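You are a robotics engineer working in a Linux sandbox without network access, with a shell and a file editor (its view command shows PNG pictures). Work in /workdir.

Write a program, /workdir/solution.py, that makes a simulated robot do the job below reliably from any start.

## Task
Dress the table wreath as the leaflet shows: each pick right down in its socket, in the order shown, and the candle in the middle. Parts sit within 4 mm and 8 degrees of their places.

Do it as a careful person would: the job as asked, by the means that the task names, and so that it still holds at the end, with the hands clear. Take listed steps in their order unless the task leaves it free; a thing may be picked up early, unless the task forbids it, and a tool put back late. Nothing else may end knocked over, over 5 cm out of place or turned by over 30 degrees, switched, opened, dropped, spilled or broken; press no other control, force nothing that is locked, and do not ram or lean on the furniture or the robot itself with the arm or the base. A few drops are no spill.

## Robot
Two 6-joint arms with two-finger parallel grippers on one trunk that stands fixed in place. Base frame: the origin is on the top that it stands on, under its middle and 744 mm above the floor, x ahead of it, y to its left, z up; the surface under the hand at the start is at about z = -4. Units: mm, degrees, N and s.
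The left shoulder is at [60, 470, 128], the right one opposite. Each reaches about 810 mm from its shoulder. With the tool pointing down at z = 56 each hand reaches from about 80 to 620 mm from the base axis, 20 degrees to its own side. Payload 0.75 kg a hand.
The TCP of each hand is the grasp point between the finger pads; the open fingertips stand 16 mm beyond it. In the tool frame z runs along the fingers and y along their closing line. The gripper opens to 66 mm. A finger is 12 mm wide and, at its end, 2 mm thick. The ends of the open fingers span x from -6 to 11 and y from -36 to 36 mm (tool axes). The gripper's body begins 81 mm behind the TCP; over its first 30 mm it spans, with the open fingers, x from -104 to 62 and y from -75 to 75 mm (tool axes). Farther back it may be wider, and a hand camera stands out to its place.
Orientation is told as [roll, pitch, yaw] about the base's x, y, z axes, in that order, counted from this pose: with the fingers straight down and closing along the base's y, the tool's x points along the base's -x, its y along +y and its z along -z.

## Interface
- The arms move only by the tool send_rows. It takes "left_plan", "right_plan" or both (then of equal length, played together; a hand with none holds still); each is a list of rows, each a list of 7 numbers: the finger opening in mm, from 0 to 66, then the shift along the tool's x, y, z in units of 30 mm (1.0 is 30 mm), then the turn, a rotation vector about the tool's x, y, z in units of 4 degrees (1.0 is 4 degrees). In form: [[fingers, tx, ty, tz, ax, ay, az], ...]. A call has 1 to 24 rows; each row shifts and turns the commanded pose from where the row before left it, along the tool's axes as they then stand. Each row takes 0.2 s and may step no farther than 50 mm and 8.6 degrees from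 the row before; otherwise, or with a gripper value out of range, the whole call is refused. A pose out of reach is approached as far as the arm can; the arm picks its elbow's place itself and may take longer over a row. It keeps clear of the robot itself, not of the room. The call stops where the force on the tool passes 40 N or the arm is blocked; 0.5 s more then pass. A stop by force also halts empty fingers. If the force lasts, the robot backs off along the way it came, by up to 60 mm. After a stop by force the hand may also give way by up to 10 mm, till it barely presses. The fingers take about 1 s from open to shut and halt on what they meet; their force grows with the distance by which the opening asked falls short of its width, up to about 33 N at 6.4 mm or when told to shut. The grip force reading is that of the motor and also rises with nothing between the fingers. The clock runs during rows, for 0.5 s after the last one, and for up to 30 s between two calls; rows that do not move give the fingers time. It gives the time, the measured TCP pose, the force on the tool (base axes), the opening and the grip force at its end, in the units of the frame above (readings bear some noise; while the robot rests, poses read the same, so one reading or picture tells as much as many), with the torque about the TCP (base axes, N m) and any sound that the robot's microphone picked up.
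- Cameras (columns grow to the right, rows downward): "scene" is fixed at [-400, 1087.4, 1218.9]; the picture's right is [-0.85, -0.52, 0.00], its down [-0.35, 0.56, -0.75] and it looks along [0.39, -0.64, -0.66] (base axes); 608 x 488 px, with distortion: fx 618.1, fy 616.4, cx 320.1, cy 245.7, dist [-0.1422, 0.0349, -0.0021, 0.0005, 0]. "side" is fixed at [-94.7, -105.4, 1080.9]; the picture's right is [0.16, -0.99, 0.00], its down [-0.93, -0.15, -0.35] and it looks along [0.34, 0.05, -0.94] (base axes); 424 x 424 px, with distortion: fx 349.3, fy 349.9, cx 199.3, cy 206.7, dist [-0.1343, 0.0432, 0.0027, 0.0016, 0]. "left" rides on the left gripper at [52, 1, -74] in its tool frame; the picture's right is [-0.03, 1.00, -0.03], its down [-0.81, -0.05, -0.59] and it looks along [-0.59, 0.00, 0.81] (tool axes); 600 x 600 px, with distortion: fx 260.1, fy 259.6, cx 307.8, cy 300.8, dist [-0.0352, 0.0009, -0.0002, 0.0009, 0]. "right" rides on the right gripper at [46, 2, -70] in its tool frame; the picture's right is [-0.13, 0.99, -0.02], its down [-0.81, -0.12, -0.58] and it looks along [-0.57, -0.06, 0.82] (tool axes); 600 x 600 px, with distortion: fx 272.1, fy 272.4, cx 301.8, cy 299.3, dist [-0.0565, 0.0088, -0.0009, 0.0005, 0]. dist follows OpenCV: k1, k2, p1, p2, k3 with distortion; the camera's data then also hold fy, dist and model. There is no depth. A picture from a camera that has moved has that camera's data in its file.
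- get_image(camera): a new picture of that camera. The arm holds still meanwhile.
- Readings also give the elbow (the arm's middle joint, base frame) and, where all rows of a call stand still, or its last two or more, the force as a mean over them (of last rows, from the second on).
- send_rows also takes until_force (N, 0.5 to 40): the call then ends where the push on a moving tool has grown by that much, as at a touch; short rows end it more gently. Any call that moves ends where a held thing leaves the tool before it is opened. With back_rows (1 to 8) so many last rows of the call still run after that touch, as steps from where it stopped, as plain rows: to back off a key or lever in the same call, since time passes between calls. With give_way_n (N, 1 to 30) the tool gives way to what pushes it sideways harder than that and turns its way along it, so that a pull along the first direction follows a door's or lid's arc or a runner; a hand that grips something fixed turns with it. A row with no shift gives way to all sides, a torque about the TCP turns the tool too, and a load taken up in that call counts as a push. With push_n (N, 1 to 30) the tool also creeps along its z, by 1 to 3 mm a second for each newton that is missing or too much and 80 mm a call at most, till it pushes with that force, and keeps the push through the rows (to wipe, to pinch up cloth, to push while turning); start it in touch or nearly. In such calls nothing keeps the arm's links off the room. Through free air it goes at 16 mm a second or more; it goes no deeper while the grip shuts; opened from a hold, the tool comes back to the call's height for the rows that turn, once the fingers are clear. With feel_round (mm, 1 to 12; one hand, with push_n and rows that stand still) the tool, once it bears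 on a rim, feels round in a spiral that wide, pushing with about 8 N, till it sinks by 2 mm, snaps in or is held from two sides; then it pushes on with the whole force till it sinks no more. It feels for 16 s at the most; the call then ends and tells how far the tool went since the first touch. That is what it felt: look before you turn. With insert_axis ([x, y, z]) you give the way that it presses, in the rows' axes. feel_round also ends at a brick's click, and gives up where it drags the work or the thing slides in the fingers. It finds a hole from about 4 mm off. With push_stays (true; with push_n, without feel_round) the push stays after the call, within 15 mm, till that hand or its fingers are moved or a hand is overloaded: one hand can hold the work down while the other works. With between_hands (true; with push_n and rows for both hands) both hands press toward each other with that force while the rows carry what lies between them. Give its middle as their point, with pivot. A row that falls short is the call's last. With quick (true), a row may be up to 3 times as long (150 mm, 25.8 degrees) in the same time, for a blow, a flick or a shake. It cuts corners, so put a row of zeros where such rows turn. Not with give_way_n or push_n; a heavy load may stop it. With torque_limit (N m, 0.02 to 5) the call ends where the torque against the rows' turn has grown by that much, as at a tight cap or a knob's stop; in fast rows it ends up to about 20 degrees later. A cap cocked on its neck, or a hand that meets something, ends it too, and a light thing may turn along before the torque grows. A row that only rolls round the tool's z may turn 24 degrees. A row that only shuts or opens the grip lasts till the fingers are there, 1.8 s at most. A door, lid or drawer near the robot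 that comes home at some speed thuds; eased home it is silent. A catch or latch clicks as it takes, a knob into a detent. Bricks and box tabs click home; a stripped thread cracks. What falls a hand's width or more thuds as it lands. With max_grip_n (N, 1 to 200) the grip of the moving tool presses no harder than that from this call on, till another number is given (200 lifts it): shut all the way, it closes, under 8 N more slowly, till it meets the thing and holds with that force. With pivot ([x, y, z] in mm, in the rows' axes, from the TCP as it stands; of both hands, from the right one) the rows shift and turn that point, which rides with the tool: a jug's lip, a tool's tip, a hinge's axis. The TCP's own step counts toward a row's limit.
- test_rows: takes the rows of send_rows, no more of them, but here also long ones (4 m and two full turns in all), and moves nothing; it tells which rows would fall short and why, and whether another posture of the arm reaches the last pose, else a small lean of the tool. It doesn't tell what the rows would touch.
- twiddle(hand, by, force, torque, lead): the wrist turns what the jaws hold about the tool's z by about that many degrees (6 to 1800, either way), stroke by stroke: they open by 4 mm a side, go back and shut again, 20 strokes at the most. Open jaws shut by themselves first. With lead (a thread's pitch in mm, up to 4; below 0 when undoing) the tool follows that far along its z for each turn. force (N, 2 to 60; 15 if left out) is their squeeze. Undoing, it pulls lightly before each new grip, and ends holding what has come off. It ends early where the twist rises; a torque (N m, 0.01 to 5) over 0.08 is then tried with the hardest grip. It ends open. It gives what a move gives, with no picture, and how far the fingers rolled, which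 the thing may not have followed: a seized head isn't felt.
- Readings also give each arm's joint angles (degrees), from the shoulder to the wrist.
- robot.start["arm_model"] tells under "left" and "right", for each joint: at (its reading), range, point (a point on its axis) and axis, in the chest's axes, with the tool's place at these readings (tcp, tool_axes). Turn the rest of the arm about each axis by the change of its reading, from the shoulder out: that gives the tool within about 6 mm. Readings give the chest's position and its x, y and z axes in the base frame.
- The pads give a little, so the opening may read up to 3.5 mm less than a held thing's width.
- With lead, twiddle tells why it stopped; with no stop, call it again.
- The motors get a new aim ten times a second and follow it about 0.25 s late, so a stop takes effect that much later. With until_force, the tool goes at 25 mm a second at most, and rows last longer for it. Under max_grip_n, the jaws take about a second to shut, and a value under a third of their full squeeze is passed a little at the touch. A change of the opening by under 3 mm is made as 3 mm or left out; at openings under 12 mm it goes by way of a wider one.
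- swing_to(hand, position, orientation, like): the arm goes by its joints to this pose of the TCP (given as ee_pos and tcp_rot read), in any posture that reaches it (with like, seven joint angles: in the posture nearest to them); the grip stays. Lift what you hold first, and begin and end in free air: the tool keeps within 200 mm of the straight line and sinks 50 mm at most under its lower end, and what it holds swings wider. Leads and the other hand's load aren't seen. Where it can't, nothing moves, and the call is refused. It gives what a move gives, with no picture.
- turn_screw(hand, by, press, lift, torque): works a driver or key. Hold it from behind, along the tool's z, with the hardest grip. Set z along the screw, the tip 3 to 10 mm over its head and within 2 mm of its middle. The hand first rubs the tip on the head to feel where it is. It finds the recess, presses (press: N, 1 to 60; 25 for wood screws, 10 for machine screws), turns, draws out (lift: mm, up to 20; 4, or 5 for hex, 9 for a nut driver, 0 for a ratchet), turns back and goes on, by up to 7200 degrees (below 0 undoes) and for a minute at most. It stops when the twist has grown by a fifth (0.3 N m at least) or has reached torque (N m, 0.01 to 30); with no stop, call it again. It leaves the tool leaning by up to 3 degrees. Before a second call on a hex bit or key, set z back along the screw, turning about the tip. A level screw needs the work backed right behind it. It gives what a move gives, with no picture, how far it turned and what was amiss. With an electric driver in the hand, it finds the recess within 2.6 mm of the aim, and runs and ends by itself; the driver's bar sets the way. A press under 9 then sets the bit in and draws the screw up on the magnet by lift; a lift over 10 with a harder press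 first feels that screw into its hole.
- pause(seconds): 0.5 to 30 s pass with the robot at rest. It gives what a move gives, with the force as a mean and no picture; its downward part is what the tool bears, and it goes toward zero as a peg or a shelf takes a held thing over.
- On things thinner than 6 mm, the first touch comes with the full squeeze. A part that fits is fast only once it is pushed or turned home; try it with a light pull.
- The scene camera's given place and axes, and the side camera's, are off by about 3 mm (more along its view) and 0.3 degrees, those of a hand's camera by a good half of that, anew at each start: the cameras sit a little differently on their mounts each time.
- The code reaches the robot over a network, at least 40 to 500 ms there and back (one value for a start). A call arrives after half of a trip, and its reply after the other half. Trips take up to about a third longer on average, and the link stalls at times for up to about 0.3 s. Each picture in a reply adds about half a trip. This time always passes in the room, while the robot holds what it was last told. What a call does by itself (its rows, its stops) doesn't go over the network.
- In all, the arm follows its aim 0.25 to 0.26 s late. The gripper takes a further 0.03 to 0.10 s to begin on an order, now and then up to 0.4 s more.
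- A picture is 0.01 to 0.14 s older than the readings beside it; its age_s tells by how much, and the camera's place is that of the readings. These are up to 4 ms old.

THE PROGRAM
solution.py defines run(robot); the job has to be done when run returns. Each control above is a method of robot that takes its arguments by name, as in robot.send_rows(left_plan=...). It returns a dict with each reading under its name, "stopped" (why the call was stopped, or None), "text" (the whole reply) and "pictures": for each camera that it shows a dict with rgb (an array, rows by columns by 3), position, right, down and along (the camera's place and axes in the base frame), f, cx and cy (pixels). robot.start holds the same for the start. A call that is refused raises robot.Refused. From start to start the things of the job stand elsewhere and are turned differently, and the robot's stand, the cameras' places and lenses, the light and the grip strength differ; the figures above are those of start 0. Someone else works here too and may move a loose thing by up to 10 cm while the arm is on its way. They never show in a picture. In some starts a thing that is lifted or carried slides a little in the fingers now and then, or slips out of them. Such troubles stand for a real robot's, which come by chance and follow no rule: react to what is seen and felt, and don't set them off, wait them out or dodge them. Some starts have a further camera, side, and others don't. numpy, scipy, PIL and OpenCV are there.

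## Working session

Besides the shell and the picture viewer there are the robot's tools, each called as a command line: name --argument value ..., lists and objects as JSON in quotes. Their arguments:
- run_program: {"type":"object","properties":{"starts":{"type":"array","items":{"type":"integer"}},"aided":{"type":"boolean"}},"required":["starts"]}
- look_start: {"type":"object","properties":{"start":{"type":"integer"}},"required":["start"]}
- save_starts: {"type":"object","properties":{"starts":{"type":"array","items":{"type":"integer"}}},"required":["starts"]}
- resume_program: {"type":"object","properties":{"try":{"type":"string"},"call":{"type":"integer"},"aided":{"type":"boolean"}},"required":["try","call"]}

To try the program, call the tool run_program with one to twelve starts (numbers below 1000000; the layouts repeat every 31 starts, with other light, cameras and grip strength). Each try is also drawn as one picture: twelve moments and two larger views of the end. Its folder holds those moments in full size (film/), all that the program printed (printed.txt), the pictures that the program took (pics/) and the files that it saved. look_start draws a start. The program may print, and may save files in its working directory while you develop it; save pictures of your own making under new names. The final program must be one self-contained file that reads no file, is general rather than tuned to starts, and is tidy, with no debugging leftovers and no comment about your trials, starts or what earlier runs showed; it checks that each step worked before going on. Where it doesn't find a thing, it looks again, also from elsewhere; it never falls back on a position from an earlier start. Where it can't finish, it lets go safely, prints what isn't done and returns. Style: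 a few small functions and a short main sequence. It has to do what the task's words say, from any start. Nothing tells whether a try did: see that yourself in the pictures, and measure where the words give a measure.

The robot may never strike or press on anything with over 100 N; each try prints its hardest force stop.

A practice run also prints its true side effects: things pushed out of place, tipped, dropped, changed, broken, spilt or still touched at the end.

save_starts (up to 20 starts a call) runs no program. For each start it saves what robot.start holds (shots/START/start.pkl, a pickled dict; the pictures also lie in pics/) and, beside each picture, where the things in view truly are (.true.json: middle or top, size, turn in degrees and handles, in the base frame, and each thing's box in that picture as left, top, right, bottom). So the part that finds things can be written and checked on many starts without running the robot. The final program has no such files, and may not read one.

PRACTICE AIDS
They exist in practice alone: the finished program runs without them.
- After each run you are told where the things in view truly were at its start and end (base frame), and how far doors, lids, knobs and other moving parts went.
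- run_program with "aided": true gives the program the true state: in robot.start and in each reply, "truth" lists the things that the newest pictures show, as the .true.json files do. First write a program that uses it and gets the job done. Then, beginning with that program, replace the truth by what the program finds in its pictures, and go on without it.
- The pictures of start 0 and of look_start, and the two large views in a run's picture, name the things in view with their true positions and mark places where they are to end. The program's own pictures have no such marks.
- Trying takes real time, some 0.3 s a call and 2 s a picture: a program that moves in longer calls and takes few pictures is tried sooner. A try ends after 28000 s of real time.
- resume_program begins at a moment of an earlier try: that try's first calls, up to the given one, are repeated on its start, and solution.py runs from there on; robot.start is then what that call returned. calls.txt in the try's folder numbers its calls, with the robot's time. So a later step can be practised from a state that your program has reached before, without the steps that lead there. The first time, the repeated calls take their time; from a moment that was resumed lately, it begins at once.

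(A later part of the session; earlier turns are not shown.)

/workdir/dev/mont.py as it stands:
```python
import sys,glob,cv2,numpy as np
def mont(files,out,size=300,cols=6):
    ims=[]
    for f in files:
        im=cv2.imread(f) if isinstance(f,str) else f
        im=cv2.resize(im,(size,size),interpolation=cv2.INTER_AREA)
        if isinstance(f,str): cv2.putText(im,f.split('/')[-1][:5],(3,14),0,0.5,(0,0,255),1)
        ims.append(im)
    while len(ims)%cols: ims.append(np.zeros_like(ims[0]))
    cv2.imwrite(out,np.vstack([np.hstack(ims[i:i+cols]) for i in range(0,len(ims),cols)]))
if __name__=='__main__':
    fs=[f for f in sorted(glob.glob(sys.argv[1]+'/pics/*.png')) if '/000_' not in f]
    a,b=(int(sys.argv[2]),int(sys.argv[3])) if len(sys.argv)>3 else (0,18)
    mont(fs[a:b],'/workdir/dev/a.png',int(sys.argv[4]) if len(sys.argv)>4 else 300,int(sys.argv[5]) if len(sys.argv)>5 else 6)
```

```bash
cd /workdir; cat dev/src/30_view* dev/src/40_wreath* dev/src/50_parts*
```

```text
# ---------------------------------------------------------------- pictures

# Mean and spread of log(red / green), log(blue / green) and log(red), all taken against the table's colour.
TABLE, WOOD, STRAW, ORANGE, WHITE, BROWN, PURPLE, GREY, YELLOW = range(9)
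COLOURS = np.float32([(0.0, 0.02, -0.1, 0.05, 0.06, 0.35), (0.25, 0.03, -0.03, 0.06, 0.06, 0.22),
                      (0.24, -0.13, 0.3, 0.07, 0.06, 0.28), (0.6, -0.9, 0.35, 0.13, 0.18, 0.35),
                      (0.115, 0.16, 0.4, 0.035, 0.045, 0.3), (0.3, 0.06, -0.95, 0.09, 0.08, 0.27),
                      (0.63, 0.56, -0.55, 0.15, 0.11, 0.4), (0.09, 0.23, -0.8, 0.05, 0.07, 0.4),
                      (0.22, -0.45, 0.45, 0.07, 0.18, 0.3)])
# Sections of a finger: tool z, thickness, least and greatest tool x.
FINGER = np.array([(-75, 27, -33, 25), (-45, 27, -33, 25), (-20, 18, -22, 17), (0, 9, -13, 12), (16, 2, -6, 8)])


class View:
    """A picture from a hand's camera, with the joint readings at which it was taken."""

    def __init__(self, arm, picture):
        self.arm, self.rgb = arm, np.float32(picture["rgb"])
        self.q = inverse(shifted(camera_pose(picture) @ np.linalg.inv(arm.mount), -arm.shoulder))
        self.focal, self.centre = np.array([picture["f"], picture["fy"]]), np.array([picture["cx"], picture["cy"]])
        self.lens = np.array(picture["dist"], float)
        self.tint = self.rgb - 0.65 * self.rgb.mean(-1, keepdims=True)  # shading counts less than colour
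        self.place()
        self.clear = np.ones(self.rgb.shape[:2], np.float32)
        finger = np.array([(x, arm.opening / 2 + y, z) for z, thick, *xs in FINGER for x in xs for y in (0, thick + 2)])
        for side in (1, -1):
            pixels = self.project(carry(self.tool, finger * [1.1, side, 1.05]))[0]
            cv2.fillConvexPoly(self.clear, cv2.convexHull(np.int32(np.clip(pixels, -9999, 9999))), 0)

    def place(self):
        """Work out where the picture was taken from, by the arm's present calibration."""
        self.tool = self.arm.tool(self.q)
        camera = self.tool @ self.arm.eye()
        self.axes, self.eye = camera[:3, :3], camera[:3, 3]

    def distort(self, xy):
        k1, k2, p1, p2, k3 = self.lens
        r2 = np.minimum((xy * xy).sum(-1, keepdims=True), 5)
        return xy * (1 + r2 * (k1 + r2 * (k2 + r2 * k3)) + 2 * xy @ [[p2], [p1]]) + r2 * [p2, p1]

    def project(self, points):
        """Pixels of points in the base frame, and the pixels that a millimetre spans there."""
        local = (points - self.eye) @ self.axes
        depth = np.maximum(local[..., 2:], 1)
        return self.distort(local[..., :2] / depth) * self.focal + self.centre, self.focal[0] / depth[..., 0]

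    def sample(self, image, points):
        """What an image the size of this picture holds at a table (rows x columns x 3) of points."""
        return cv2.remap(image, np.float32(self.project(points)[0]), None, cv2.INTER_LINEAR)

    def classify(self, table):
        """Share each pixel out among the colours. The table, at this height, gives the camera's colour cast."""
        logs = np.log(cv2.GaussianBlur(self.rgb, (0, 0), 1.0) + 4)
        ground = patch(np.array([300, 0, table]), 500, 8)[28:88]
        seen = self.sample(logs, ground)[self.sample(self.clear, ground) > 0.999]
        green = seen @ [-0.5, 1, -0.5]
        if self.arm.cast is None:
            self.arm.cast = np.median(seen[green > 0.6 * np.percentile(green, 90)], axis=0)
        seen = seen[((seen - self.arm.cast) @ [[0.5, 1], [-1, -1], [0.5, 0]] < [0.05, 0.1]).all(-1)]
        logs -= np.median(np.vstack([seen, np.tile(self.arm.cast, (100, 1))]), axis=0)
        features = logs @ np.float32([[1, 0, 1], [-1, -1, 0], [0, 1, 0]])
        features[..., 1] = np.maximum(features[..., 1], -0.9)
        odds = np.dstack([(1 + np.square((features - mean) / spread).sum(-1) / 8) ** -5.5
                          for mean, spread in COLOURS.reshape(-1, 2, 3)])
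        self.colour = np.uint8(255 * odds * (self.clear / (odds.sum(-1) + 1e-4))[..., None])
        return self


def contrast(a, b):
    """How clearly two tints differ, from 0 to 1."""
    return np.minimum(8 * length(a - b) / (length(a + b) + 20), 1)


def vote(views, points):
    """The share of each colour in what the views show at a table of points."""
    total = 0
    for view in views:
        nearness = np.minimum(350 / length(points - view.eye), 1) ** 3
        total = total + view.sample(view.colour, points) * np.float32(nearness[..., None])
    return total / (total.sum(-1, keepdims=True) + 100)


# ---------------------------------------------------------------- the wreath, and calibration on its sockets

RING, SOCKET_TOP, CUP_TOP, BOARD = 110.0, 50.0, 37.0, 20.5
CUP = 12  # the sockets are places 0 to 11, counted anticlockwise


class Wreath:
    def __init__(self, values):
        self.values = np.array(values, float)
        self.middle, self.phase, self.scale = self.values[:3], self.values[3], self.values[4] / RING
        self.sockets = self.middle + self.values[4] * level(self.phase + 30 * np.arange(12))
        self.table = self.middle[2] - SOCKET_TOP * self.scale
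        self.mouths = np.vstack([self.sockets, self.middle - (SOCKET_TOP - CUP_TOP) * self.scale * UP])
        self.seats = self.mouths * [1, 1, 0] + (self.table + BOARD * self.scale) * UP

    def moved(self, shift, angle):
        return Wreath(self.values + np.r_[shift[:2], 0, angle, 0])


def socket_spots(view, middle, reach):
    """Places level with a middle, and within reach of it, that look like empty sockets: dark green discs."""
    points = patch(middle, reach)
    flat = view.sample(view.rgb, points) + 5
    disc = np.float32(np.clip((8.5 - length(patch(0, 11))) / 3, 0, 1))
    likeness = np.pad(cv2.matchTemplate(-flat[..., 0], disc, cv2.TM_CCOEFF_NORMED), 11)
    greener = cv2.filter2D(np.log(flat[..., 1] / flat[..., 0]), -1, disc / disc.sum() - (1 - disc) / (1 - disc).sum())
    spots = []
    for i, j in np.argwhere((likeness == cv2.dilate(likeness, np.ones((9, 9)))) & (likeness > 0.8) & (greener > 0.1)):
        before, after = likeness[[i - 1, i], [j, j - 1]], likeness[[i + 1, i], [j, j + 1]]
        spots.append(points[i, j] + np.r_[(after - before) / (4 * likeness[i, j] - 2 * (before + after) + 1e-9), 0])
    return np.reshape(spots, (-1, 3))


def match_sockets(spots, wreath, within):
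    """The numbers of the sockets that have a spot within so many mm, and those spots."""
    gaps = length(wreath.sockets[:, None] - spots)
    numbers, chosen = np.nonzero(gaps == gaps.min(1, keepdims=True, initial=within))
    return numbers, spots[chosen]


def sight_sockets(view, wreath, within=7):
    numbers, spots = match_sockets(socket_spots(view, wreath.middle, 140 + within), wreath, within)
    return view, numbers, view.project(spots)[0]


def guess_wreath(view):
    """The ring of twelve that takes in most of a picture's socket-like spots, or None."""
    spots = socket_spots(view, np.array([350, 0, SOCKET_TOP]), 340)
    flat = spots @ [1, 1j, 0]
    spokes = (flat[:, None] - flat) / (np.exp(2j * np.pi / 3) - 1)
    rings = [Wreath([middle.real, middle.imag, SOCKET_TOP, np.angle(spoke, deg=True), abs(spoke)])
             for middle, spoke in zip((flat - spokes).ravel(), spokes.ravel()) if 0.75 < abs(spoke) / RING < 1.3]
    counts = [len(match_sockets(spots, ring, 12)[0]) for ring in rings]
    return rings[np.argmax(counts)] if max(counts, default=0) >= 7 else None


def adjust(wreath, sightings):
    """Fit the wreath and the errors of the arms to sightings of sockets: (view, numbers, pixels)."""
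    arms = list(dict.fromkeys(view.arm for view, _, _ in sightings))

    def misfit(x):
        for arm, error in zip(arms, x[5:].reshape(len(arms), -1)):
            arm.error = error * Arm.ERROR_SIZES
        for view, _, _ in sightings:
            view.place()
        sockets = Wreath(x[:5]).sockets
        off = np.concatenate([view.project(sockets[numbers])[0] - pixels for view, numbers, pixels in sightings])
        return np.r_[(off / 0.5 / (1 + length(off)[:, None] ** 2) ** 0.35).ravel(), x[5:]]

    x = least_squares(misfit, np.r_[wreath.values, np.ravel([arm.error / Arm.ERROR_SIZES for arm in arms])],
                      max_nfev=30).x
    misfit(x)
    return Wreath(x[:5])


def combine(guesses, within):
    """Fit one wreath to pairs of a view and the wreath as that view puts it."""
    middle = np.median([ring.middle for _, ring in guesses], axis=0)
    wreath = min((ring for _, ring in guesses), key=lambda ring: length(ring.middle - middle))
    sightings = []
    for view, ring in guesses:
        view.place()
        _, numbers, pixels = sight_sockets(view, ring, within)
        if len(numbers) >= 4 and length(ring.middle - wreath.middle) < 80:
            sightings.append((view, (numbers + round((ring.phase - wreath.phase) / 30)) % 12, pixels))
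    return adjust(wreath, sightings)


def calibrate(views):
    """Find the wreath, and calibrate the arms on it: first each by itself, then both together."""
    rings = {}
    for arm in dict.fromkeys(view.arm for view in views):
        guesses = [(view, ring) for view in views if view.arm is arm and (ring := guess_wreath(view))]
        if len(guesses) < 2:
            raise Trouble("the wreath is not seen")
        rings[arm] = combine(guesses, 12)
    return combine([(view, rings[view.arm]) for view in views], 7)


def face_front(wreath, views):
    """The wreath with its first socket on the right, where the board's grain runs out."""
    points = patch(wreath.seats[CUP], 75, 2)
    board = abs(length(points - wreath.seats[CUP]) - 55) < 15
    grain = 0
    for view in views:
        if view.sample(view.clear, points).min() > 0.9:
            along_x, along_y = np.gradient(gaussian_filter(np.log(view.sample(view.rgb, points).sum(-1)), 1.5))
            grain += ((along_x + 1j * along_y)[board] ** 2).sum()
    right = np.angle(grain, deg=True) / 2 - 90
    print("grain", right)  #D
    return wreath.moved([0, 0], 30 * round((right - wreath.phase) / 30))


def follow(wreath, view, within):
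    """The wreath as a view has it, going by the empty sockets in sight and most by the nearest."""
    numbers, spots = match_sockets(socket_spots(view, wreath.middle, 140 + within), wreath, within)
    if len(numbers) == 0:
        raise Trouble("the wreath is not where it was")
    weights = (100 / length(spots - view.eye)) ** 6
    spokes, gaps = wreath.sockets[numbers] - wreath.middle, spots - wreath.sockets[numbers]
    spoke, gap = np.average(spokes, 0, weights), np.average(gaps, 0, weights)
    angle = weights @ np.cross(spokes - spoke, gaps - gap)[:, 2] / (weights @ length(spokes - spoke) ** 2 + 30)
    print("      follow", numbers, gap, round(np.degrees(angle), 2), length(gaps - gap - angle * np.cross(UP, spokes - spoke)))  #D
    return wreath.moved(gap - angle * np.cross(UP, spoke), np.degrees(angle))


def refind(wreath, views):
    """The wreath as new views have it, when it may have been moved and be partly dressed."""
    ground = patch(wreath.middle - 10 * UP, 300, 3)
    ring = np.float32(abs(length(patch(0, 150, 3)) - RING * wreath.scale) < 22)
    shares = vote(views, ground)
    score = cv2.filter2D(shares[..., STRAW] - shares[..., TABLE], -1, ring, borderType=cv2.BORDER_CONSTANT)
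    wreath = wreath.moved(ground[np.unravel_index(score.argmax(), score.shape)] - wreath.middle, 0)
    spokes = np.vstack([socket_spots(view, wreath.middle, 145) for view in views]) - wreath.middle
    spokes = spokes[abs(length(spokes) - RING * wreath.scale) < 8]
    turned = np.angle(np.exp(12j * np.radians(bearing(spokes) - wreath.phase)).sum(), deg=True) / 12
    return wreath.moved([0, 0], turned)


# ---------------------------------------------------------------- the parts

# A body has a profile (heights over the part's foot, with radii), colours, and edges that are ragged by so much.
Body = namedtuple("Body", "profile colours ragged")
Kind = namedtuple("Kind", "name middle squeeze lying bodies")
PALE = [STRAW, YELLOW, WOOD]
PEG = Body([(0, 2.4), (1, 3), (34, 3)], PALE + [BROWN], 0.25)
PUMPKIN = Kind("pumpkin", 45, 14, 63, [
    Body([(33.2, 8), (35.2, 16), (39.8, 21), (45.2, 22.2), (50.6, 20.9), (55.6, 16), (57.6, 8)], [ORANGE], 0.6), PEG,
    Body([(56, 3.3), (66, 1.6)], [BROWN, ORANGE, WOOD], 0.6)])
GOURD = Kind("gourd", 46, 10, 65, [
    Body([(34, 8), (36.2, 15), (40.5, 20), (46, 21.3), (51.5, 20), (56.5, 15), (58.5, 8)], [WHITE], 0.6), PEG,
    Body([(57, 3.3), (69.5, 1.8)], PALE + [BROWN, TABLE], 0.6)])
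CONE = Kind("pine cone", 56, 16, 76, [
    Body([(35, 7), (41, 15), (49, 18.7), (57, 19.3), (65, 17.5), (75, 12), (84.5, 3)], [BROWN], 1.2),
    PEG._replace(colours=PALE)])
HEATHER = Kind("heather", 77, 14, 80, [
    Body([(58, 8), (69, 12.2), (77, 14.6), (84, 16), (90, 12), (97, 4)], [PURPLE], 1.8),
    Body([(34.5, 7), (54, 7)], PALE, 0.6), PEG])
CANDLE = Kind("candle", 40, 16, 0, [Body([(0, 22), (80, 22)], [STRAW, YELLOW], 0.3)])

# The leaflet: the order of the work, and what goes in each socket and in the cup.
KINDS = [PUMPKIN, CANDLE, GOURD, CONE, HEATHER]
PATTERN = [PUMPKIN, CONE, GOURD, HEATHER] * 3 + [CANDLE]


class Part:
    """A pick or the candle. Its frame has the origin at its foot and z along it."""

    def __init__(self, kind, scale, frame):
        self.kind, self.scale, self.frame = kind, scale, frame
        self.foot, self.axis = frame[:3, 3], frame[:3, 2]
        self.middle = self.foot + kind.middle * scale * self.axis

    def at(self, frame):
        return Part(self.kind, self.scale, frame)

    def about(self, middle, axis):
        return self.at(pose(pointing(axis), middle - self.kind.middle * self.scale * unit(axis)))

    def cloud(self, count=24):
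        """Points all over the part."""
        rings = [(z, np.interp(z, *np.transpose(body.profile)) + 2 * body.ragged) for body in self.kind.bodies
                 for z in np.linspace(body.profile[0][0], body.profile[-1][0], count // 2)]
        return carry(self.frame, self.scale * lathe(rings, count))


def outline(view, part, body):
    """Points, about 2 mm apart, round a body's outline in a view, and the outward directions there."""
    points = carry(part.frame, part.scale * lathe(body.profile))
    local = (points - view.eye) @ pointing(part.middle - view.eye)
    hull = cv2.convexHull(np.float32(local[:, :2] / local[:, 2:]), returnPoints=False)[:, 0]
    hull = np.r_[hull, hull[0]]
    along = np.r_[0, length(np.diff(unit(local[hull]), axis=0)).cumsum()] * local[:, 2].mean()
    steps = np.linspace(0, along[-1], 8 + int(along[-1] / 2), endpoint=False)
    rim = np.column_stack([np.interp(steps, along, column) for column in points[hull].T])
    return rim, unit(np.cross(np.roll(rim, -1, 0) - np.roll(rim, 1, 0), rim - view.eye))


def edges(view, body, rim, out, reach):
    """How far outside an outline the picture has the body's edge, and how plain that edge is (0 to 1)."""
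    points = rim[:, None] + np.linspace(-1.5, 1.5, 19)[:, None] * reach * out[:, None]
    tint, own = view.sample(view.tint, points), view.sample(view.colour, points)[..., body.colours].sum(-1) / 255
    inner, outer = tint[:, :4].mean(1, keepdims=True), tint[:, -4:].mean(1, keepdims=True)
    inside = np.clip(((tint - outer) * (inner - outer)).sum(-1) / (length(inner - outer) ** 2 + 1e-6), 0, 1)
    plain = own[:, :4].mean(1) * (1 - 0.3 * own[:, -4:].mean(1)) * contrast(inner, outer)[:, 0]
    return (inside - 0.5).sum(1) * reach / 6, plain


def evidence(view, part, surface, reach):
    """For each body's points in sight: the points, outward directions, gaps to the edge, plainness and precision."""
    blur, outlines = length(part.middle - view.eye) / 400, []
    for body in part.kind.bodies:
        rim, out = outline(view, part, body)
        near = min(max(reach, 3 * blur, 2.5 * body.ragged), 0.9 * max(r for _, r in body.profile))
        seen = (view.sample(view.clear, (rim + 1.5 * near * out)[None])[0] > 0.9) & (rim[:, 2] > surface(rim) - 2)
        for other, outward in outlines:
            from_head = abs((rim - part.middle) @ part.axis)
            seen &= from_head > from_head.min() + 2
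            if length(other.mean(0) - view.eye) < length(rim.mean(0) - view.eye):
                seen &= ((rim[:, None] - other) * outward).sum(-1).max(1) > 1.5
        outlines.append((rim, out))
        gap, plain = edges(view, body, rim, out, near)
        plain /= 1 + (2 * gap / near) ** 2
        yield rim[seen], out[seen], gap[seen], plain[seen], np.hypot(body.ragged, blur)


def fit(part, views, surface, reaches=(6, 5, 4, 3, 2, 2), trust=(30, 40)):
    """Settle a part on its outline in the views, held near where it was by trust (mm, degrees).

    Returns the part and the plainness of each point of its outlines."""
    first = part
    for reach in reaches:
        rows = [np.column_stack([np.eye(6), np.r_[first.middle - part.middle, np.cross(part.axis, first.axis)]])
                / np.repeat([trust[0], np.radians(trust[1])], 3)[:, None]]
        found = [found for view in views for found in evidence(view, part, surface, reach)]
        for rim, out, gap, plain, precision in found:
            rows.append(np.column_stack([out, np.cross(rim - part.middle, out), gap]) * plain[:, None] / precision / 2)
        rows = np.vstack(rows)
        step = np.linalg.lstsq(rows[:, :6], rows[:, 6], rcond=None)[0]
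        part = part.about(part.middle + step[:3], part.axis + np.cross(step[3:], part.axis))
    return part, np.concatenate([[0]] + [plain for *_, plain, _ in found])


def likely_axes(part, views, axes, count):
    """Those of the axes, well apart, along which the views show a peg or stem from the part's middle."""
    frames = pose(pointing(axes), part.middle - part.kind.middle * part.scale * axes)
    head, *shafts = part.kind.bodies
    score = 3 * vote(views, carry(frames, part.scale * lathe(head.profile, 8)))[..., head.colours].sum(-1).mean(-1)
    for body in shafts:
        (low, _), *_, (high, radius) = np.multiply(body.profile, part.scale)
        line = carry(frames, np.arange(low + 2, high, 3)[:, None] * UP)
        for view in views:
            aside = unit(np.cross(axes[:, None], line - view.eye)) * (radius + 3)
            left, middle, right = (view.sample(view.tint, line + side * aside) for side in (-1, 0, 1))
            own = view.sample(view.colour, line)[..., body.colours].sum(-1) / 255
            score += (own * np.minimum(contrast(middle, left), contrast(middle, right))).sum(-1) / 10 / len(views)
    for _ in range(count):
        yield axes[score.argmax()]
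        score[angle_between(axes, axes[score.argmax()]) < 20] = -1


def recognise(part, views, surface):
    """The pose of a part of which only the rough middle is known, and how well the views bear it out."""
    views = [view for view in views if view.sample(view.clear, patch(part.middle, 15, 15)).min() > 0.9]
    views = sorted(views, key=lambda view: length(view.eye - part.middle))[:5]
    if len(views) < 2:
        return part, 0
    results = [fit(part, views, surface)]
    axes = unit(RANDOM.normal(size=(3000, 3)))
    axes = axes[axes[:, 2] > -0.1] if part.kind is CANDLE else axes
    for middle in (part.middle, results[0][0].middle):
        for axis in likely_axes(part.about(middle, UP), views, axes, 2):
            results.append(fit(part.about(middle, axis), views, surface))
    part, plain = max(results, key=lambda result: (result[1] - 0.25).sum() * (1.1 if result[0].axis[2] > 0.95 else 1))
    return part, plain.mean()
```

```bash
cd /workdir; cat dev/src/60_scene* dev/src/70_plan*; cat dev/recorder.py dev/ed.py
```

```text
# ---------------------------------------------------------------- the scene

CELL = 5
HOLDER = np.array([206, 136, 27])
WREATH_PROFILE = [(27, CUP_TOP), (28, BOARD), (84, BOARD), (86, 38), (98, SOCKET_TOP), (122, SOCKET_TOP), (134, 38),
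                  (136, BOARD), (145, BOARD), (146, 0)]
# Where the left hand looks from (x, y, z, heading, lean); the right hand mirrors it.
SURVEY = np.array([(300, 370, 330, -90, 0), (420, 380, 280, -40, 0), (380, 260, 310, 0, 8), (320, 280, 300, 70, 0),
                   (170, 220, 330, 10, 0), (250, 80, 220, -20, 18), (300, 50, 230, -65, 0), (370, 90, 220, -135, 18),
                   (290, 160, 300, -90, 0), (140, 210, 290, -175, 0), (30, 220, 290, -80, 0)])


def best_boxes(score, ground, size, bearings, count):
    """Frames of the boxes of this size that hold the most score, with the least round them."""
    cells = patch(0, CELL * (max(size) // 8 + 4), CELL)
    fits = []
    for angle in bearings:
        beyond = (abs(cells @ turn("z", angle))[..., :2] - np.divide(size, 2)).max(-1)
        box, rim = beyond < 0, abs(beyond - 8) < 8
        fits.append(cv2.filter2D(score, -1, box / box.sum() - 0.6 * rim / rim.sum(), borderType=cv2.BORDER_CONSTANT))
    fits, frames = np.array(fits), []
    for _ in range(count):
        k, i, j = np.unravel_index(fits.argmax(), fits.shape)
        frames.append(pose(turn("z", bearings[k]), ground[i, j]))
        fits[:, length(ground - ground[i, j]) < max(size)] = -1
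    return frames


class Scene:
    """What stands where on the table."""

    def __init__(self, wreath, views):
        self.wreath, self.scale, self.table = wreath, wreath.scale, wreath.table
        ground = patch(np.array([320, 0, self.table]), 640, CELL)[36:-36]
        low, high = vote(views, ground), vote(views, ground + HOLDER[2] * self.scale * UP)
        green = np.uint8(gaussian_filter(low[..., TABLE], 2) > 0.6)
        top = cv2.fillConvexPoly(green, cv2.convexHull(cv2.findNonZero(green)), 1)
        away = length((ground - wreath.middle)[..., :2]) > 150 * self.scale
        paper = (low[..., WHITE] + 0.7 * low[..., PALE].sum(-1) - low[..., TABLE]) * top
        paper[ground[..., 0] < wreath.middle[0] + 50] = -1
        leaflet, = best_boxes(paper * away, ground, (70, 420), np.arange(-30, 31, 2), 1)
        wall = ground[(cv2.dilate(top, None) > top) & (ground[..., 0] > leaflet[0, 3])]
        self.fixtures = fixtures(leaflet, wall, {view.arm for view in views})
        behind = (ground - leaflet[:3, 3]) @ leaflet[:3, :3]
        top = (cv2.erode(top, np.ones((7, 7))) > 0) & ((behind[..., 0] < -40) | (abs(behind[..., 1]) > 215))
        wood = (1 - high[..., TABLE] - high[..., GREY] + high[..., WOOD]) * top * away
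        self.holders = best_boxes(wood, ground, HOLDER[:2] * self.scale, np.arange(0, 180, 3), 2)
        self.parts = search(views, self, ground, top)
        self.bare = ground[cv2.erode(np.uint8(gaussian_filter(low[..., TABLE], 1) > 0.6), np.ones((11, 11))) > 0]

    def surface(self, points):
        """The height of the table, holder or wreath under these points."""
        radius = length((points - self.wreath.middle)[..., :2]) / self.scale
        height = np.interp(radius, *np.transpose(WREATH_PROFILE))
        for holder in self.holders:
            inside = (abs((points - holder[:3, 3]) @ holder[:3, :2]) < HOLDER[:2] * self.scale / 2 + 2).all(-1)
            height = np.where(inside, HOLDER[2], height)
        return self.table + height * self.scale

    def obstacles(self, but=None):
        """A search tree of points on everything that stands on the table, but for one part."""
        ground = patch(self.wreath.middle * [1, 1, 0], 560, 4).reshape(-1, 3)
        ground[:, 2] = self.surface(ground)
        return cKDTree(np.vstack([ground[ground[:, 2] > self.table + 1], self.fixtures]
                                 + [part.cloud() for part in self.parts if part is not but]))

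    def place_of(self, part):
        """The number of the place in which a part sits as the leaflet shows, or None."""
        gaps = length(self.wreath.seats + part.kind.middle * self.scale * UP - part.middle)
        number = gaps.argmin()
        sunk = abs(part.foot[2] - self.wreath.seats[number, 2]) < 4.5
        return number if PATTERN[number] is part.kind and gaps[number] < 14 and sunk and part.axis[2] > 0.94 else None

    def empty(self, kind):
        taken = [self.place_of(part) for part in self.parts]
        return [number for number, wanted in enumerate(PATTERN) if wanted is kind and number not in taken]

    def missing(self):
        """The kinds that still have empty places, in the leaflet's order."""
        return [kind for kind in KINDS if self.empty(kind)]

    def loose(self, kind):
        return [part for part in self.parts if part.kind is kind and self.place_of(part) is None]


def fixtures(leaflet, wall, arms):
    """Points on the leaflet, the wall, the robot's mast and the arms' bases."""
    tent = grid(np.arange(-100, 101, 4), np.arange(-235, 236, 10), [0])
    tent += [65, 0, 290] - 2.9 * abs(tent[:, :1]) * UP
    mast = lathe([(z, np.interp(z, [35, 40, 95, 110], [54, 40, 40, 26])) for z in range(0, 700, 10)])
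    base = np.vstack([lathe([(z, 66 if z < 85 else 58) for z in range(10, 170, 10)]),
                      grid(np.arange(-190, 103, 8), np.arange(-100, 101, 8), [10])])
    return np.vstack([carry(leaflet, tent), mast] + [wall[::3] + z * UP for z in range(0, 600, 20)]
                     + [base + arm.shoulder * [1, 1, 0] for arm in arms])


def search(views, scene, ground, allowed):
    """The parts that the views show over the allowed ground."""
    places = ground + np.arange(12, 112, CELL)[:, None, None, None] * UP
    shares = np.array([vote(views, layer) for layer in places])
    allowed = allowed & (places[..., 2] > scene.surface(ground) + 8)
    parts = []
    for kind in KINDS:
        share = shares[..., kind.bodies[0].colours].sum(-1) ** 3
        width = 2.4 if kind is CANDLE else 1.6
        score = (gaussian_filter(share, width) - gaussian_filter(share, (width, 5, 5))) * allowed
        found = []
        while len(found) < 7 and sum(plain > 0.55 for _, plain in found) < PATTERN.count(kind):
            place = places[np.unravel_index(score.argmax(), score.shape)]
            if kind is CANDLE and not found:
                place = scene.wreath.seats[CUP] + kind.middle * scene.scale * UP
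            part, plain = recognise(Part(kind, scene.scale, np.eye(4)).about(place, UP), views, scene.surface)
            score[length((places - place) * [1, 1, 0.6]) < 32] = 0
            twin = any(length(part.middle - other.middle) < 28 and known > plain - 0.1 for other, known in found)
            found.append((part, 0 if twin else plain))
        found.sort(key=lambda result: -result[1])
        print("  found", kind.name, [(p.middle.round().tolist(), int(angle_between(p.axis, UP)), round(float(b), 2)) for p, b in found if b > 0.28])  #D
        parts += [part for part, plain in found[:PATTERN.count(kind)] if plain > 0.33]
    return parts


def survey(arms, wreath):
    """Look the table over with both hands. The first time, when no wreath is known, calibrate them too."""
    views = []
    for arm in arms:
        jitter = RANDOM.uniform(-1, 1, SURVEY.shape) * [20, 20, 0, 12, 0] * (wreath is not None)
        for x, y, z, heading, lean in (SURVEY + jitter) * [1, arm.side, 1, arm.side, 1]:
            arm.sweep(np.clip(arm.joints(leaning((x, y, z), heading, lean)), *JOINT_RANGE))
            views.append(arm.look())
        arm.sweep(REST)
    known = wreath or calibrate(views)
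    for view in views:
        view.place()
        view.classify(known.table)
    return Scene(refind(known, views) if wreath else face_front(known, views), views)


# ---------------------------------------------------------------- planning

Move = namedtuple("Move", "cost arm part grip place rests")
SPINS = np.arange(0, 360, 15)
LEANS = np.array([27, 33, 39, 46, 54, 62])  # of the hand against the part, at which the camera sees the peg
ALL_LEANS = np.arange(-150, 151, 15)
NEVER = 1e6


def hand_balls():
    """Balls (x, y, z, radius) that fill the open hand; the large ones include a margin."""
    balls = [(50, 0, -80, 20), (35, 0, -102, 22), (-10, 0, -118, 34), (-92, 0, -117, 37), (-62, 0, -117, 34),
             (0, 0, -160, 42), (0, 0, -205, 46)] + [(x, y, -89, 19) for x in (-19, 1) for y in range(-66, 67, 22)]
    for z in (15, 10, 3, -6, -17, -30, -46, -64):
        thick, low, high = (np.interp(z, FINGER[:, 0], column) for column in FINGER.T[1:])
        balls += [(x, side * (OPEN + thick) / 2, z, 0.58 * thick) for side in (1, -1)
                  for x in np.linspace(low + thick / 2, high - thick / 2, 3 if z > 0 else 2)]
    return np.array(balls, float)


HAND_BALLS = hand_balls()


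def along_tool(tool, by):
    return shifted(tool, by * tool[..., :3, 2])


def gaps(arm, q, scene, obstacles, balls=HAND_BALLS):
    """The room round each ball of the hand and forearm, for many postures."""
    elbow, wrist, tool = arm.true_links(q)
    centres = np.concatenate([carry(tool, balls[:, :3]), np.linspace(elbow, wrist, 6, axis=-2)], -2)
    room = np.minimum(obstacles.query(centres, eps=0.03, distance_upper_bound=70)[0], centres[..., 2] - scene.table)
    return room - np.r_[balls[:, 3], [44] * 6]


def awkwardness(arm, stages, scene, obstacles):
    """How cramped it is for the arm to take each of many tool poses through some stages; NEVER if it can't."""
    postures = arm.joints(np.reshape(stages, (len(stages), -1, 4, 4)))
    spare, swing = slack(postures).min(0), np.ptp(postures, axis=0).max(-1)
    cost = np.where((spare > 0) & (swing < 45), 4 * np.exp(-abs(spare) / 7) + swing / 20, NEVER)
    for q in postures:
        if (fine := cost < NEVER).any():
            room = gaps(arm, q[fine], scene, obstacles)
            cost[fine] += np.where(room.min(-1) > 0.5, 1.5 * np.exp(-abs(room) / 3).sum(-1), NEVER)
    return cost.reshape(np.shape(stages)[1:-2])


def grips(part, leans):
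    """Tool poses in a part's frame (styles x spins), and what each style costs."""
    lean, back = grid(leans, [1, 6]).T[..., None]
    height = (62 if part.kind is CANDLE else part.kind.middle) * part.scale
    return along_tool(leaning(height * UP, SPINS, lean), -back[..., None]), abs(lean - 34) / 8 + back / 3


def taking_cost(arm, tools, scene, obstacles):
    stages = [along_tool(tools, -back) for back in (0, 15, 35, 60)] + [shifted(tools, up * UP) for up in (20, 50)]
    return awkwardness(arm, stages, scene, obstacles)


def leaving_poses(frames, grip):
    """Tool poses (frames x spins) that hold a part, with a grip, in each of its frames."""
    return frames[..., None, :, :] @ pose(turn("z", SPINS), [0, 0, 0]) @ grip


def release_frames(scene, places):
    return pose(np.eye(3), scene.wreath.seats[places] + np.where(np.equal(places, CUP), 3, 12)[..., None] * UP)


def options(arms, scene, parts, frames, leans):
    """For each part and each frame to leave it in: the cheapest cost, and the arm and grip that have it."""
    best = {(i, j): (NEVER, None, None) for i in range(len(parts)) for j in range(len(frames))}
    styles, fuss = grips(parts[0], leans)
    for i, part in enumerate(parts):
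        obstacles = scene.obstacles(but=part)
        for arm in arms:
            taking = taking_cost(arm, part.frame @ styles, scene, obstacles) + fuss
            for style, costs in zip(styles, taking):
                if costs.min() < max(best[i, j][0] for j in range(len(frames))):
                    grip = style[costs.argmin()]
                    leaving = taking_cost(arm, leaving_poses(frames, grip), scene, obstacles).min(-1)
                    for j, cost in enumerate(leaving + costs.min()):
                        best[i, j] = min(best[i, j], (cost, arm, grip), key=lambda option: option[0])
    return best


def resting_frames(scene, part, count):
    """Ways to lay a part down on bare table, well away from everything."""
    spots = scene.bare[(abs(scene.bare[:, :2] - [270, 0]) < [190, 420]).all(-1)]
    room = np.minimum(scene.obstacles(but=part).query(spots + 20 * UP)[0], 90)
    spots = spots[RANDOM.choice(len(spots), count, p=room ** 8 / (room ** 8).sum())]
    tilts = part.kind.lying * RANDOM.choice([1, 1, 1.15, 1.3], count)
    parts = [part.about(spot, axis) for spot, axis in zip(spots, turn("ZY", RANDOM.uniform(0, 360, count), tilts)[..., 2])]
    return np.array([shifted(laid.frame, (scene.table + 1 - laid.cloud()[:, 2].min()) * UP) for laid in parts])


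def plan(arms, scene, kind):
    """The next move for a kind of part: to its place, or else to where it can be gripped afresh."""
    parts, places = scene.loose(kind), scene.empty(kind)
    if not parts:
        raise Trouble(f"no loose {kind.name} is seen")
    goals = release_frames(scene, places)
    best = options(arms, scene, parts, goals, LEANS)
    costs = np.reshape([min(option[0], NEVER) for option in best.values()], (len(parts), -1))
    print("  costs", np.minimum(costs, 999).round(1).tolist())  #D
    i, j = min(zip(*linear_sum_assignment(costs)), key=lambda pair: costs[pair])
    if costs[i, j] < NEVER:
        return Move(costs[i, j], best[i, j][1], parts[i], best[i, j][2], places[j], None)
    for part in parts * 3:
        rests = resting_frames(scene, part, 40)
        moves = []
        for (_, k), (cost, arm, grip) in options(arms, scene, [part], rests, ALL_LEANS).items():
            if cost < NEVER and len(moves) < 6:
                cost += min(option[0] for option in options(arms, scene, [part.at(rests[k])], goals, LEANS).values())
                if cost < NEVER:
                    moves.append(Move(cost - 20 * rests[k, 2, 2], arm, part, grip, None, rests[[k]]))
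        if moves:
            return min(moves, key=lambda move: move.cost)
    raise Trouble(f"there is no way to take a {kind.name} to its place")


def travel(arm, goal, scene):
    """Swing the arm to a posture, by a way that keeps it and what it holds clear of everything."""
    balls = np.vstack([HAND_BALLS, np.insert(arm.held.cloud(6), 3, 4, axis=1)]) if arm.held else HAND_BALLS
    obstacles = scene.obstacles()
    wanted = min(gaps(arm, np.array([arm.q, goal]), scene, obstacles, balls).min() - 2, 20)
    routes = []
    for attempt in range(120):
        raised = [arm.q, goal] - np.array([0, 8, 1, 0, 0, 0]) * min(attempt, 3)
        stops = raised + RANDOM.normal(size=(2, 6)) * np.clip(attempt - 3, 0, 40) / 2
        stops = [arm.q, *np.clip(stops, *JOINT_RANGE), goal] if attempt else [arm.q, goal]
        path = np.vstack([np.linspace(a, b, 2 + int(abs(b - a).max() / 2)) for a, b in zip(stops, stops[1:])])
        clear = gaps(arm, path, scene, obstacles, balls).min(-1)
        far = np.minimum(abs(path - arm.q).max(-1), abs(path - goal).max(-1))
        routes.append(((clear - np.minimum(wanted + far, 25)).min(), stops[1:]))
        if routes[-1][0] > 0:
            break
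    spare, stops = max(routes, key=lambda route: route[0])
    if attempt > 3: print("      route", attempt, round(spare, 1), round(wanted, 1))  #D
    if spare < -12:
        raise Trouble("the way is not clear")
    arm.sweep(*stops)


import pickle as _pickle, time as _time, traceback as _tb, sys as _sys, builtins as _b
np.set_printoptions(precision=1, suppress=True, linewidth=190)
GL, TR, DUMPS, _OUT, _M = [], [], [], [], []
_HALF={'pu':33,'go':34.5,'pi':41.5,'he':47.5,'ca':40}
def print(*a):
    line = ' '.join(str(x) for x in a); _OUT.append(line)
    if sum(l.startswith('REFUSED') for l in _OUT) > 3 and line.startswith('REFUSED'): return
    if line.startswith(('TROUBLE', 'REFUSED', 'END', 'Not', 'Done')): _b.print(line)
def check(part, scene):
    tr = REC.truth
    if not tr: return ''
    if not _M:
        T = [t for t in REC.start['truth'] if 'wreath' in t['name']][0]; W = scene.wreath
        R = turn('z', (W.phase - T['yaw'] + 15) % 30 - 15); _M.append(pose(R, W.middle - R @ np.r_[T['centre'][:2], T['foot_top_z'][1]]))
    mid = part.foot + part.axis * part.scale * _HALF[part.kind.name[:2]]
    c = [(carry(_M[0], np.array([t['centre']]))[0] - mid, t['tilt']) for t in tr if part.kind.name in t['name']]
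    if not c: return 'truth: none'
    d, t = min(c, key=lambda x: length(x[0]))
    return f'truth {d} tilt {t} mine {angle_between(part.axis, UP):.0f}'
def dump(view, part, mouth=None):
    DUMPS.append((REC.pics - 1, KINDS.index(part.kind), part.scale, part.frame, mouth, view.arm.error)); _OUT[-1] += f' pic{REC.pics - 1}'
class _Recorder:
    def __init__(s, robot):
        s._r = robot; s.start = robot.start; s.Refused = robot.Refused; s.log = [('start', {}, s._strip(robot.start))]; s.pics = 0; s.truth = robot.start.get('truth')
    def _strip(s, o):
        o = dict(o); o['pictures'] = {c: {k: v for k, v in p.items() if k != 'rgb'} for c, p in o.get('pictures', {}).items()}; return o
    def __getattr__(s, name):
        def call(**kw):
            try: o = getattr(s._r, name)(**kw)
            except s.Refused as e:
                s.log.append((name, kw, str(e))); raise
            if name == 'get_image': s.pics += 1; s.truth = o.get('truth')
            s.log.append((name, kw, s._strip(o))); return o
        return call
_run = run
def run(robot):
    global REC
    REC = _Recorder(robot); t0 = _time.time()
    try: _run(REC)
    finally:
        _pickle.dump(REC.log, open('log.pkl', 'wb')); _pickle.dump((GL, DUMPS), open('dbg.pkl', 'wb'))
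        open('out.txt', 'w').write('\n'.join(_OUT) + f'\nwall {_time.time()-t0:.0f} cpu {_time.process_time():.0f}\n')
def sub(f,a,b,cnt=1):
    f='/workdir/dev/src/'+f+'.py';s=open(f).read(); assert a in s,(f,a); open(f,'w').write(s.replace(a,b,cnt))
def between(f,a,b,new):
    f='/workdir/dev/src/'+f+'.py';s=open(f).read(); i=s.index(a); j=s.index(b,i) if b else len(s); open(f,'w').write(s[:i]+new+s[j:])
```

```bash
cd /workdir; ls runs runs/014_start5; cat dev/exp1.py; cat dev/e4.py; cat dev/why.py; cat dev/d.py; cat dev/h.py
```

```text
runs:
003_start0
004_start3
004_start5
005_start3
006_start3
007_start3
008_start0
008_start1
008_start2
008_start3
009_start12
009_start15
009_start20
009_start23
009_start27
009_start5
009_start7
009_start8
010_start2
010_start5
011_start5
012_start5
013_start5
014_start1
014_start20
014_start5
014_start7
015_start5
016_start5

runs/014_start5:
calls.txt
dbg.pkl
film
film.png
log.pkl
out.txt
pics
printed.txt
solution.py

def run(robot):
    arms = [Arm(robot, name) for name in ("left", "right")]
    for arm in arms:
        arm.sweep(REST)
    arm = arms[0]; foot = np.array([24., 0, 40])
    for i in range(320):
        if i < 220: q = RANDOM.uniform([-130, -60, 150, -80, 20, -166], [130, 30, 176, 80, 124, 166])
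        elif i < 260: q = RANDOM.uniform([-30, -30, 60, -80, 122, -166], [30, 0, 110, 80, 125, 166])
        else: q = arm.joints(leaning((RANDOM.uniform(0, 40), RANDOM.uniform(-20, 40), RANDOM.uniform(30, 120)), RANDOM.uniform(0, 360), RANDOM.uniform(0, 45)))
        if abs(q[5]) > 170 or abs(q[3]) > 150: continue
        path = np.linspace(arm.command, q, 25)
        path = arm.command + (q - arm.command) * (np.linspace(0, 1, 25) ** 0.6)[:, None]
        tools = links(path)[2]; steps = np.linalg.inv(tools[:-1]) @ tools[1:]
        rows = np.column_stack([np.full(24, 62), steps[:, :3, 3] / 30, Rotation.from_matrix(steps[:, :3, :3]).as_rotvec(degrees=True) / 4])
        try: DUMPS.append((path, robot.test_rows(left_plan=rows.tolist())['text']))
        except robot.Refused as e: DUMPS.append((path, 'REF ' + str(e)))
    for i in range(14):
        arm = arms[i // 7]
        if i == 7: arms[0].sweep(REST)
        while True:
            T = leaning((RANDOM.uniform(150, 450), RANDOM.uniform(-100, 100), 190), RANDOM.uniform(0, 360), 33)
            if slack(arm.joints(T)) > 10 and abs(arm.joints(T)[5]) < 100 and arm.true_links(arm.joints(T))[1][0] > 200: break
        arm.sweep(REST) if i % 7 else None
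        arm.sweep(arm.joints(T)); goal = carry(T, foot)[0]
        print('posture', arm.q, carry(arm.tool(), foot)[0] - goal)
        arm.brace(shifted(T, -20 * UP)); print('      brace', carry(arm.tool(), foot)[0] - goal)
        for z in (8, 14): arm.step(foot, goal - z * UP)
        goal = goal + RANDOM.normal(size=3) * [1.5, 1.5, 0]
        for z in (19, 23, 26, 29): arm.step(foot, goal - z * UP)
        for z in (32, 35.5, 39): arm.step(foot, goal - z * UP, False)
exec(open('/workdir/dev/h.py').read())
import re
GL,D=pickle.load(open('runs/016_start5/dbg.pkl','rb'))
L=pickle.load(open('runs/016_start5/log.pkl','rb'));arm=Arm(Fake(L[0][2]),'left')
fx=cKDTree(fixtures(pose(np.eye(3),[3000,0,0]),np.array([[3000.,0,0]]),[arm]))
def feats(q):
    e,w,t=arm.true_links(q);c=carry(t,HAND_BALLS[:,:3]);d,i=fx.query(c);g=d-HAND_BALLS[:,3];k=g.argmin()
    u=turn('ZY',q[0],q[1])[:,2];r=c-arm.shoulder;h=length(r-np.clip(r@u,0,300)[:,None]*u)-HAND_BALLS[:,3]
    return g[k],k,fx.data[i[k]]-arm.shoulder*[1,1,0],h.min(),h.argmin(),(r@u)[h.argmin()]
ok=[]
for n,(path,text) in enumerate(D):
    m=re.search(r'\(row (\d+): ([^;]*); short by ([\d.]+)',text)
    if m:
        r=int(m[1]);f=feats(path[r]);g=feats(path[r-1]);ok+=[feats(q) for q in path[max(r-3,0):r]]
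        if f[0]>-8: print(n,m[2][-12:],m[3],path[r].round(),'fix %.0f/%.0f'%(f[0],g[0]),HAND_BALLS[f[1],:3].round(),f[2].round(),'up %.0f/%.0f ball %d at %.0f'%(f[3],g[3],f[4],f[5]))
    else: ok+=[feats(q) for q in path[-3:]]
print(np.percentile([o[0] for o in ok],[0,2,5,10]),np.percentile([o[3] for o in ok],[0,2,5,10]),sum('short' in t for _,t in D))
for q in ([-42.0,-20,142.7,-19.2,83.5,143.9],[-103.3,-9.5,145.6,21.7,70,-145.4],[35.4,-24.4,143.6,-7.6,73.4,-89.3]): print(feats(np.array(q)))
exec(open('/workdir/dev/h.py').read())
import re
L=pickle.load(open(f'/workdir/runs/{sys.argv[1]}/log.pkl','rb'))
for a in sys.argv[2:]:
  for k in range(int(a)-3,int(a)):
    n,kw,o=L[k]
    side=kw.get('hand') or kw.get('camera') or list(kw)[0][:-5]
    print(k,n,side,np.round(kw['like'],1) if 'like' in kw else '',o if isinstance(o,str) else (o.get(side+'_joint angles'),o.get(side+'_ee_pos'),o['stopped'],[l for l in o['text'].split('\n') if not re.match(r'(t:|left|right|chest|taken)',l)]))
"""dev/d.py RUN pic pic ... : crops of dumps round the foot"""
exec(open('/workdir/dev/h.py').read())
d=sys.argv[1]; args=sys.argv[2:]
opt={a.split('=')[0]:float(a.split('=')[1]) for a in args if '=' in a}; pics=[int(a) for a in args if '=' not in a]
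def load_dumps(d):
    arms,views,tr=load_run(d); GL,D=pickle.load(open(f'/workdir/runs/{d}/dbg.pkl','rb'))
    return arms,views,{x[0]:x for x in D}
arms,views,D=load_dumps(d)
ims=[];size=int(opt.get('size',300));span=opt.get('span',25)
for n in pics:
    _,k,s,frame,mouth,err=D[n];v=views[n];v.arm.error=err;v.place();p=Part(KINDS[k],s,frame)
    parts=[p]
    if mouth is not None: parts.append(Part(Kind('m',0,0,0,[Body([(0,4.5 if k!=1 else 24),(0.01,4.5 if k!=1 else 24)],[],0)]),s,pose(np.eye(3),mouth)))
    im=crop(v,p,size,span,parts,mid=p.foot+p.axis*opt.get('up',8))
    cv2.putText(im,str(n),(3,14),0,0.5,(0,0,255),1);ims.append(im)
mont(ims,'/workdir/dev/a.png',size,int(opt.get('cols',4)))
"""offline harness"""
import glob,pickle,json,os,sys,time,numpy as np,cv2
np.set_printoptions(precision=2,suppress=True,linewidth=190)
for _f in sorted(glob.glob('/workdir/dev/src/*.py')): exec(compile(open(_f).read(),_f,'exec'))
sys.path.insert(0,'/workdir/dev')
from mont import mont
class Fake:
    def __init__(s,start): s.start=start
def rgbof(f): return cv2.imread(f)[...,::-1].copy()
def load_run(d):
    d=d if '/' in d else '/workdir/runs/'+d
    L=pickle.load(open(d+'/log.pkl','rb'))
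    rob=Fake(L[0][2]);arms={n:Arm(rob,n) for n in('left','right')}
    fs=[f for f in sorted(glob.glob(d+'/pics/*.png'),key=lambda f:int(os.path.basename(f).split('_')[0])) if '/000_' not in f]
    views=[];tr=list(L[0][2].get('truth',[]))
    for (n,kw,o),f in zip([l for l in L if l[0]=='get_image'],fs):
        c=kw['camera'];p=dict(o['pictures'][c],rgb=rgbof(f));v=View(arms[c],p);v.file=f;v.truth=o.get('truth',[]);views.append(v)
        for t in v.truth:
            if not any(t['name']==u['name'] and np.linalg.norm(np.subtract(t['centre'],u['centre']))<5 for u in tr): tr.append(t)
    return list(arms.values()),views,tr
SURVEYS=sorted(os.path.basename(d) for d in glob.glob('/workdir/runs/00[89]_*'))
def load_cal(d):
    arms,views,tr=load_run(d);w,es=pickle.load(open(f'/workdir/runs/{d}/cal.pkl','rb'))
    for a,e in zip(arms,es): a.error=e
    for v in views: v.place();v.classify(Wreath(w).table)
    return arms,views,tr,Wreath(w)
def to_mine(tr,W):
    T=[t for t in tr if 'wreath' in t['name']][0]
    R=turn('z',(W.phase-T['yaw']+15)%30-15)
    return pose(R,W.middle-R@np.r_[T['centre'][:2],T['foot_top_z'][1]])

PAL=np.float32([(0,120,0),(255,120,0),(0,230,230),(0,140,255),(255,255,255),(0,0,255),(255,0,255),(90,90,90),(120,255,200)])
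def paint(v): return np.uint8(v.colour/255.@PAL)
def bgr(v): return np.uint8(v.rgb[...,::-1]).copy()
KN={'pumpkin':PUMPKIN,'gourd':GOURD,'pine':CONE,'heather':HEATHER,'pillar':CANDLE}
HALF={'pu':33,'go':34.5,'pi':41.5,'he':47.5,'ca':40}
def crop(v,p,size=220,span=60,parts=None,img=None,mid=None):
    """virtual pinhole camera looking at the part, with outlines"""
    mid=p.foot+p.axis*HALF[p.kind.name[:2]]*p.scale if mid is None else mid
    z=unit(mid-v.eye);x=unit(np.cross(z,UP+[1e-3,0,0]));y=np.cross(z,x);D=length(mid-v.eye)
    st=np.linspace(-span,span,size);pts=mid+st[None,:,None]*x+st[:,None,None]*y
    im=cv2.remap(bgr(v) if img is None else img,np.float32(v.project(pts)[0]),None,cv2.INTER_CUBIC)
    for q,col in zip([p] if parts is None else parts,[(255,255,0),(0,0,255)]):
        for b in q.kind.bodies:
            r=outline(v,q,b)[0]-v.eye;uv=(np.c_[r@x,r@y]/(r@z)[:,None]*D+span)/(2*span)*(size-1)
            for u in np.round(uv).astype(int):
                if 0<=u.min() and u.max()<size: im[u[1],u[0]]=col
    return im
```

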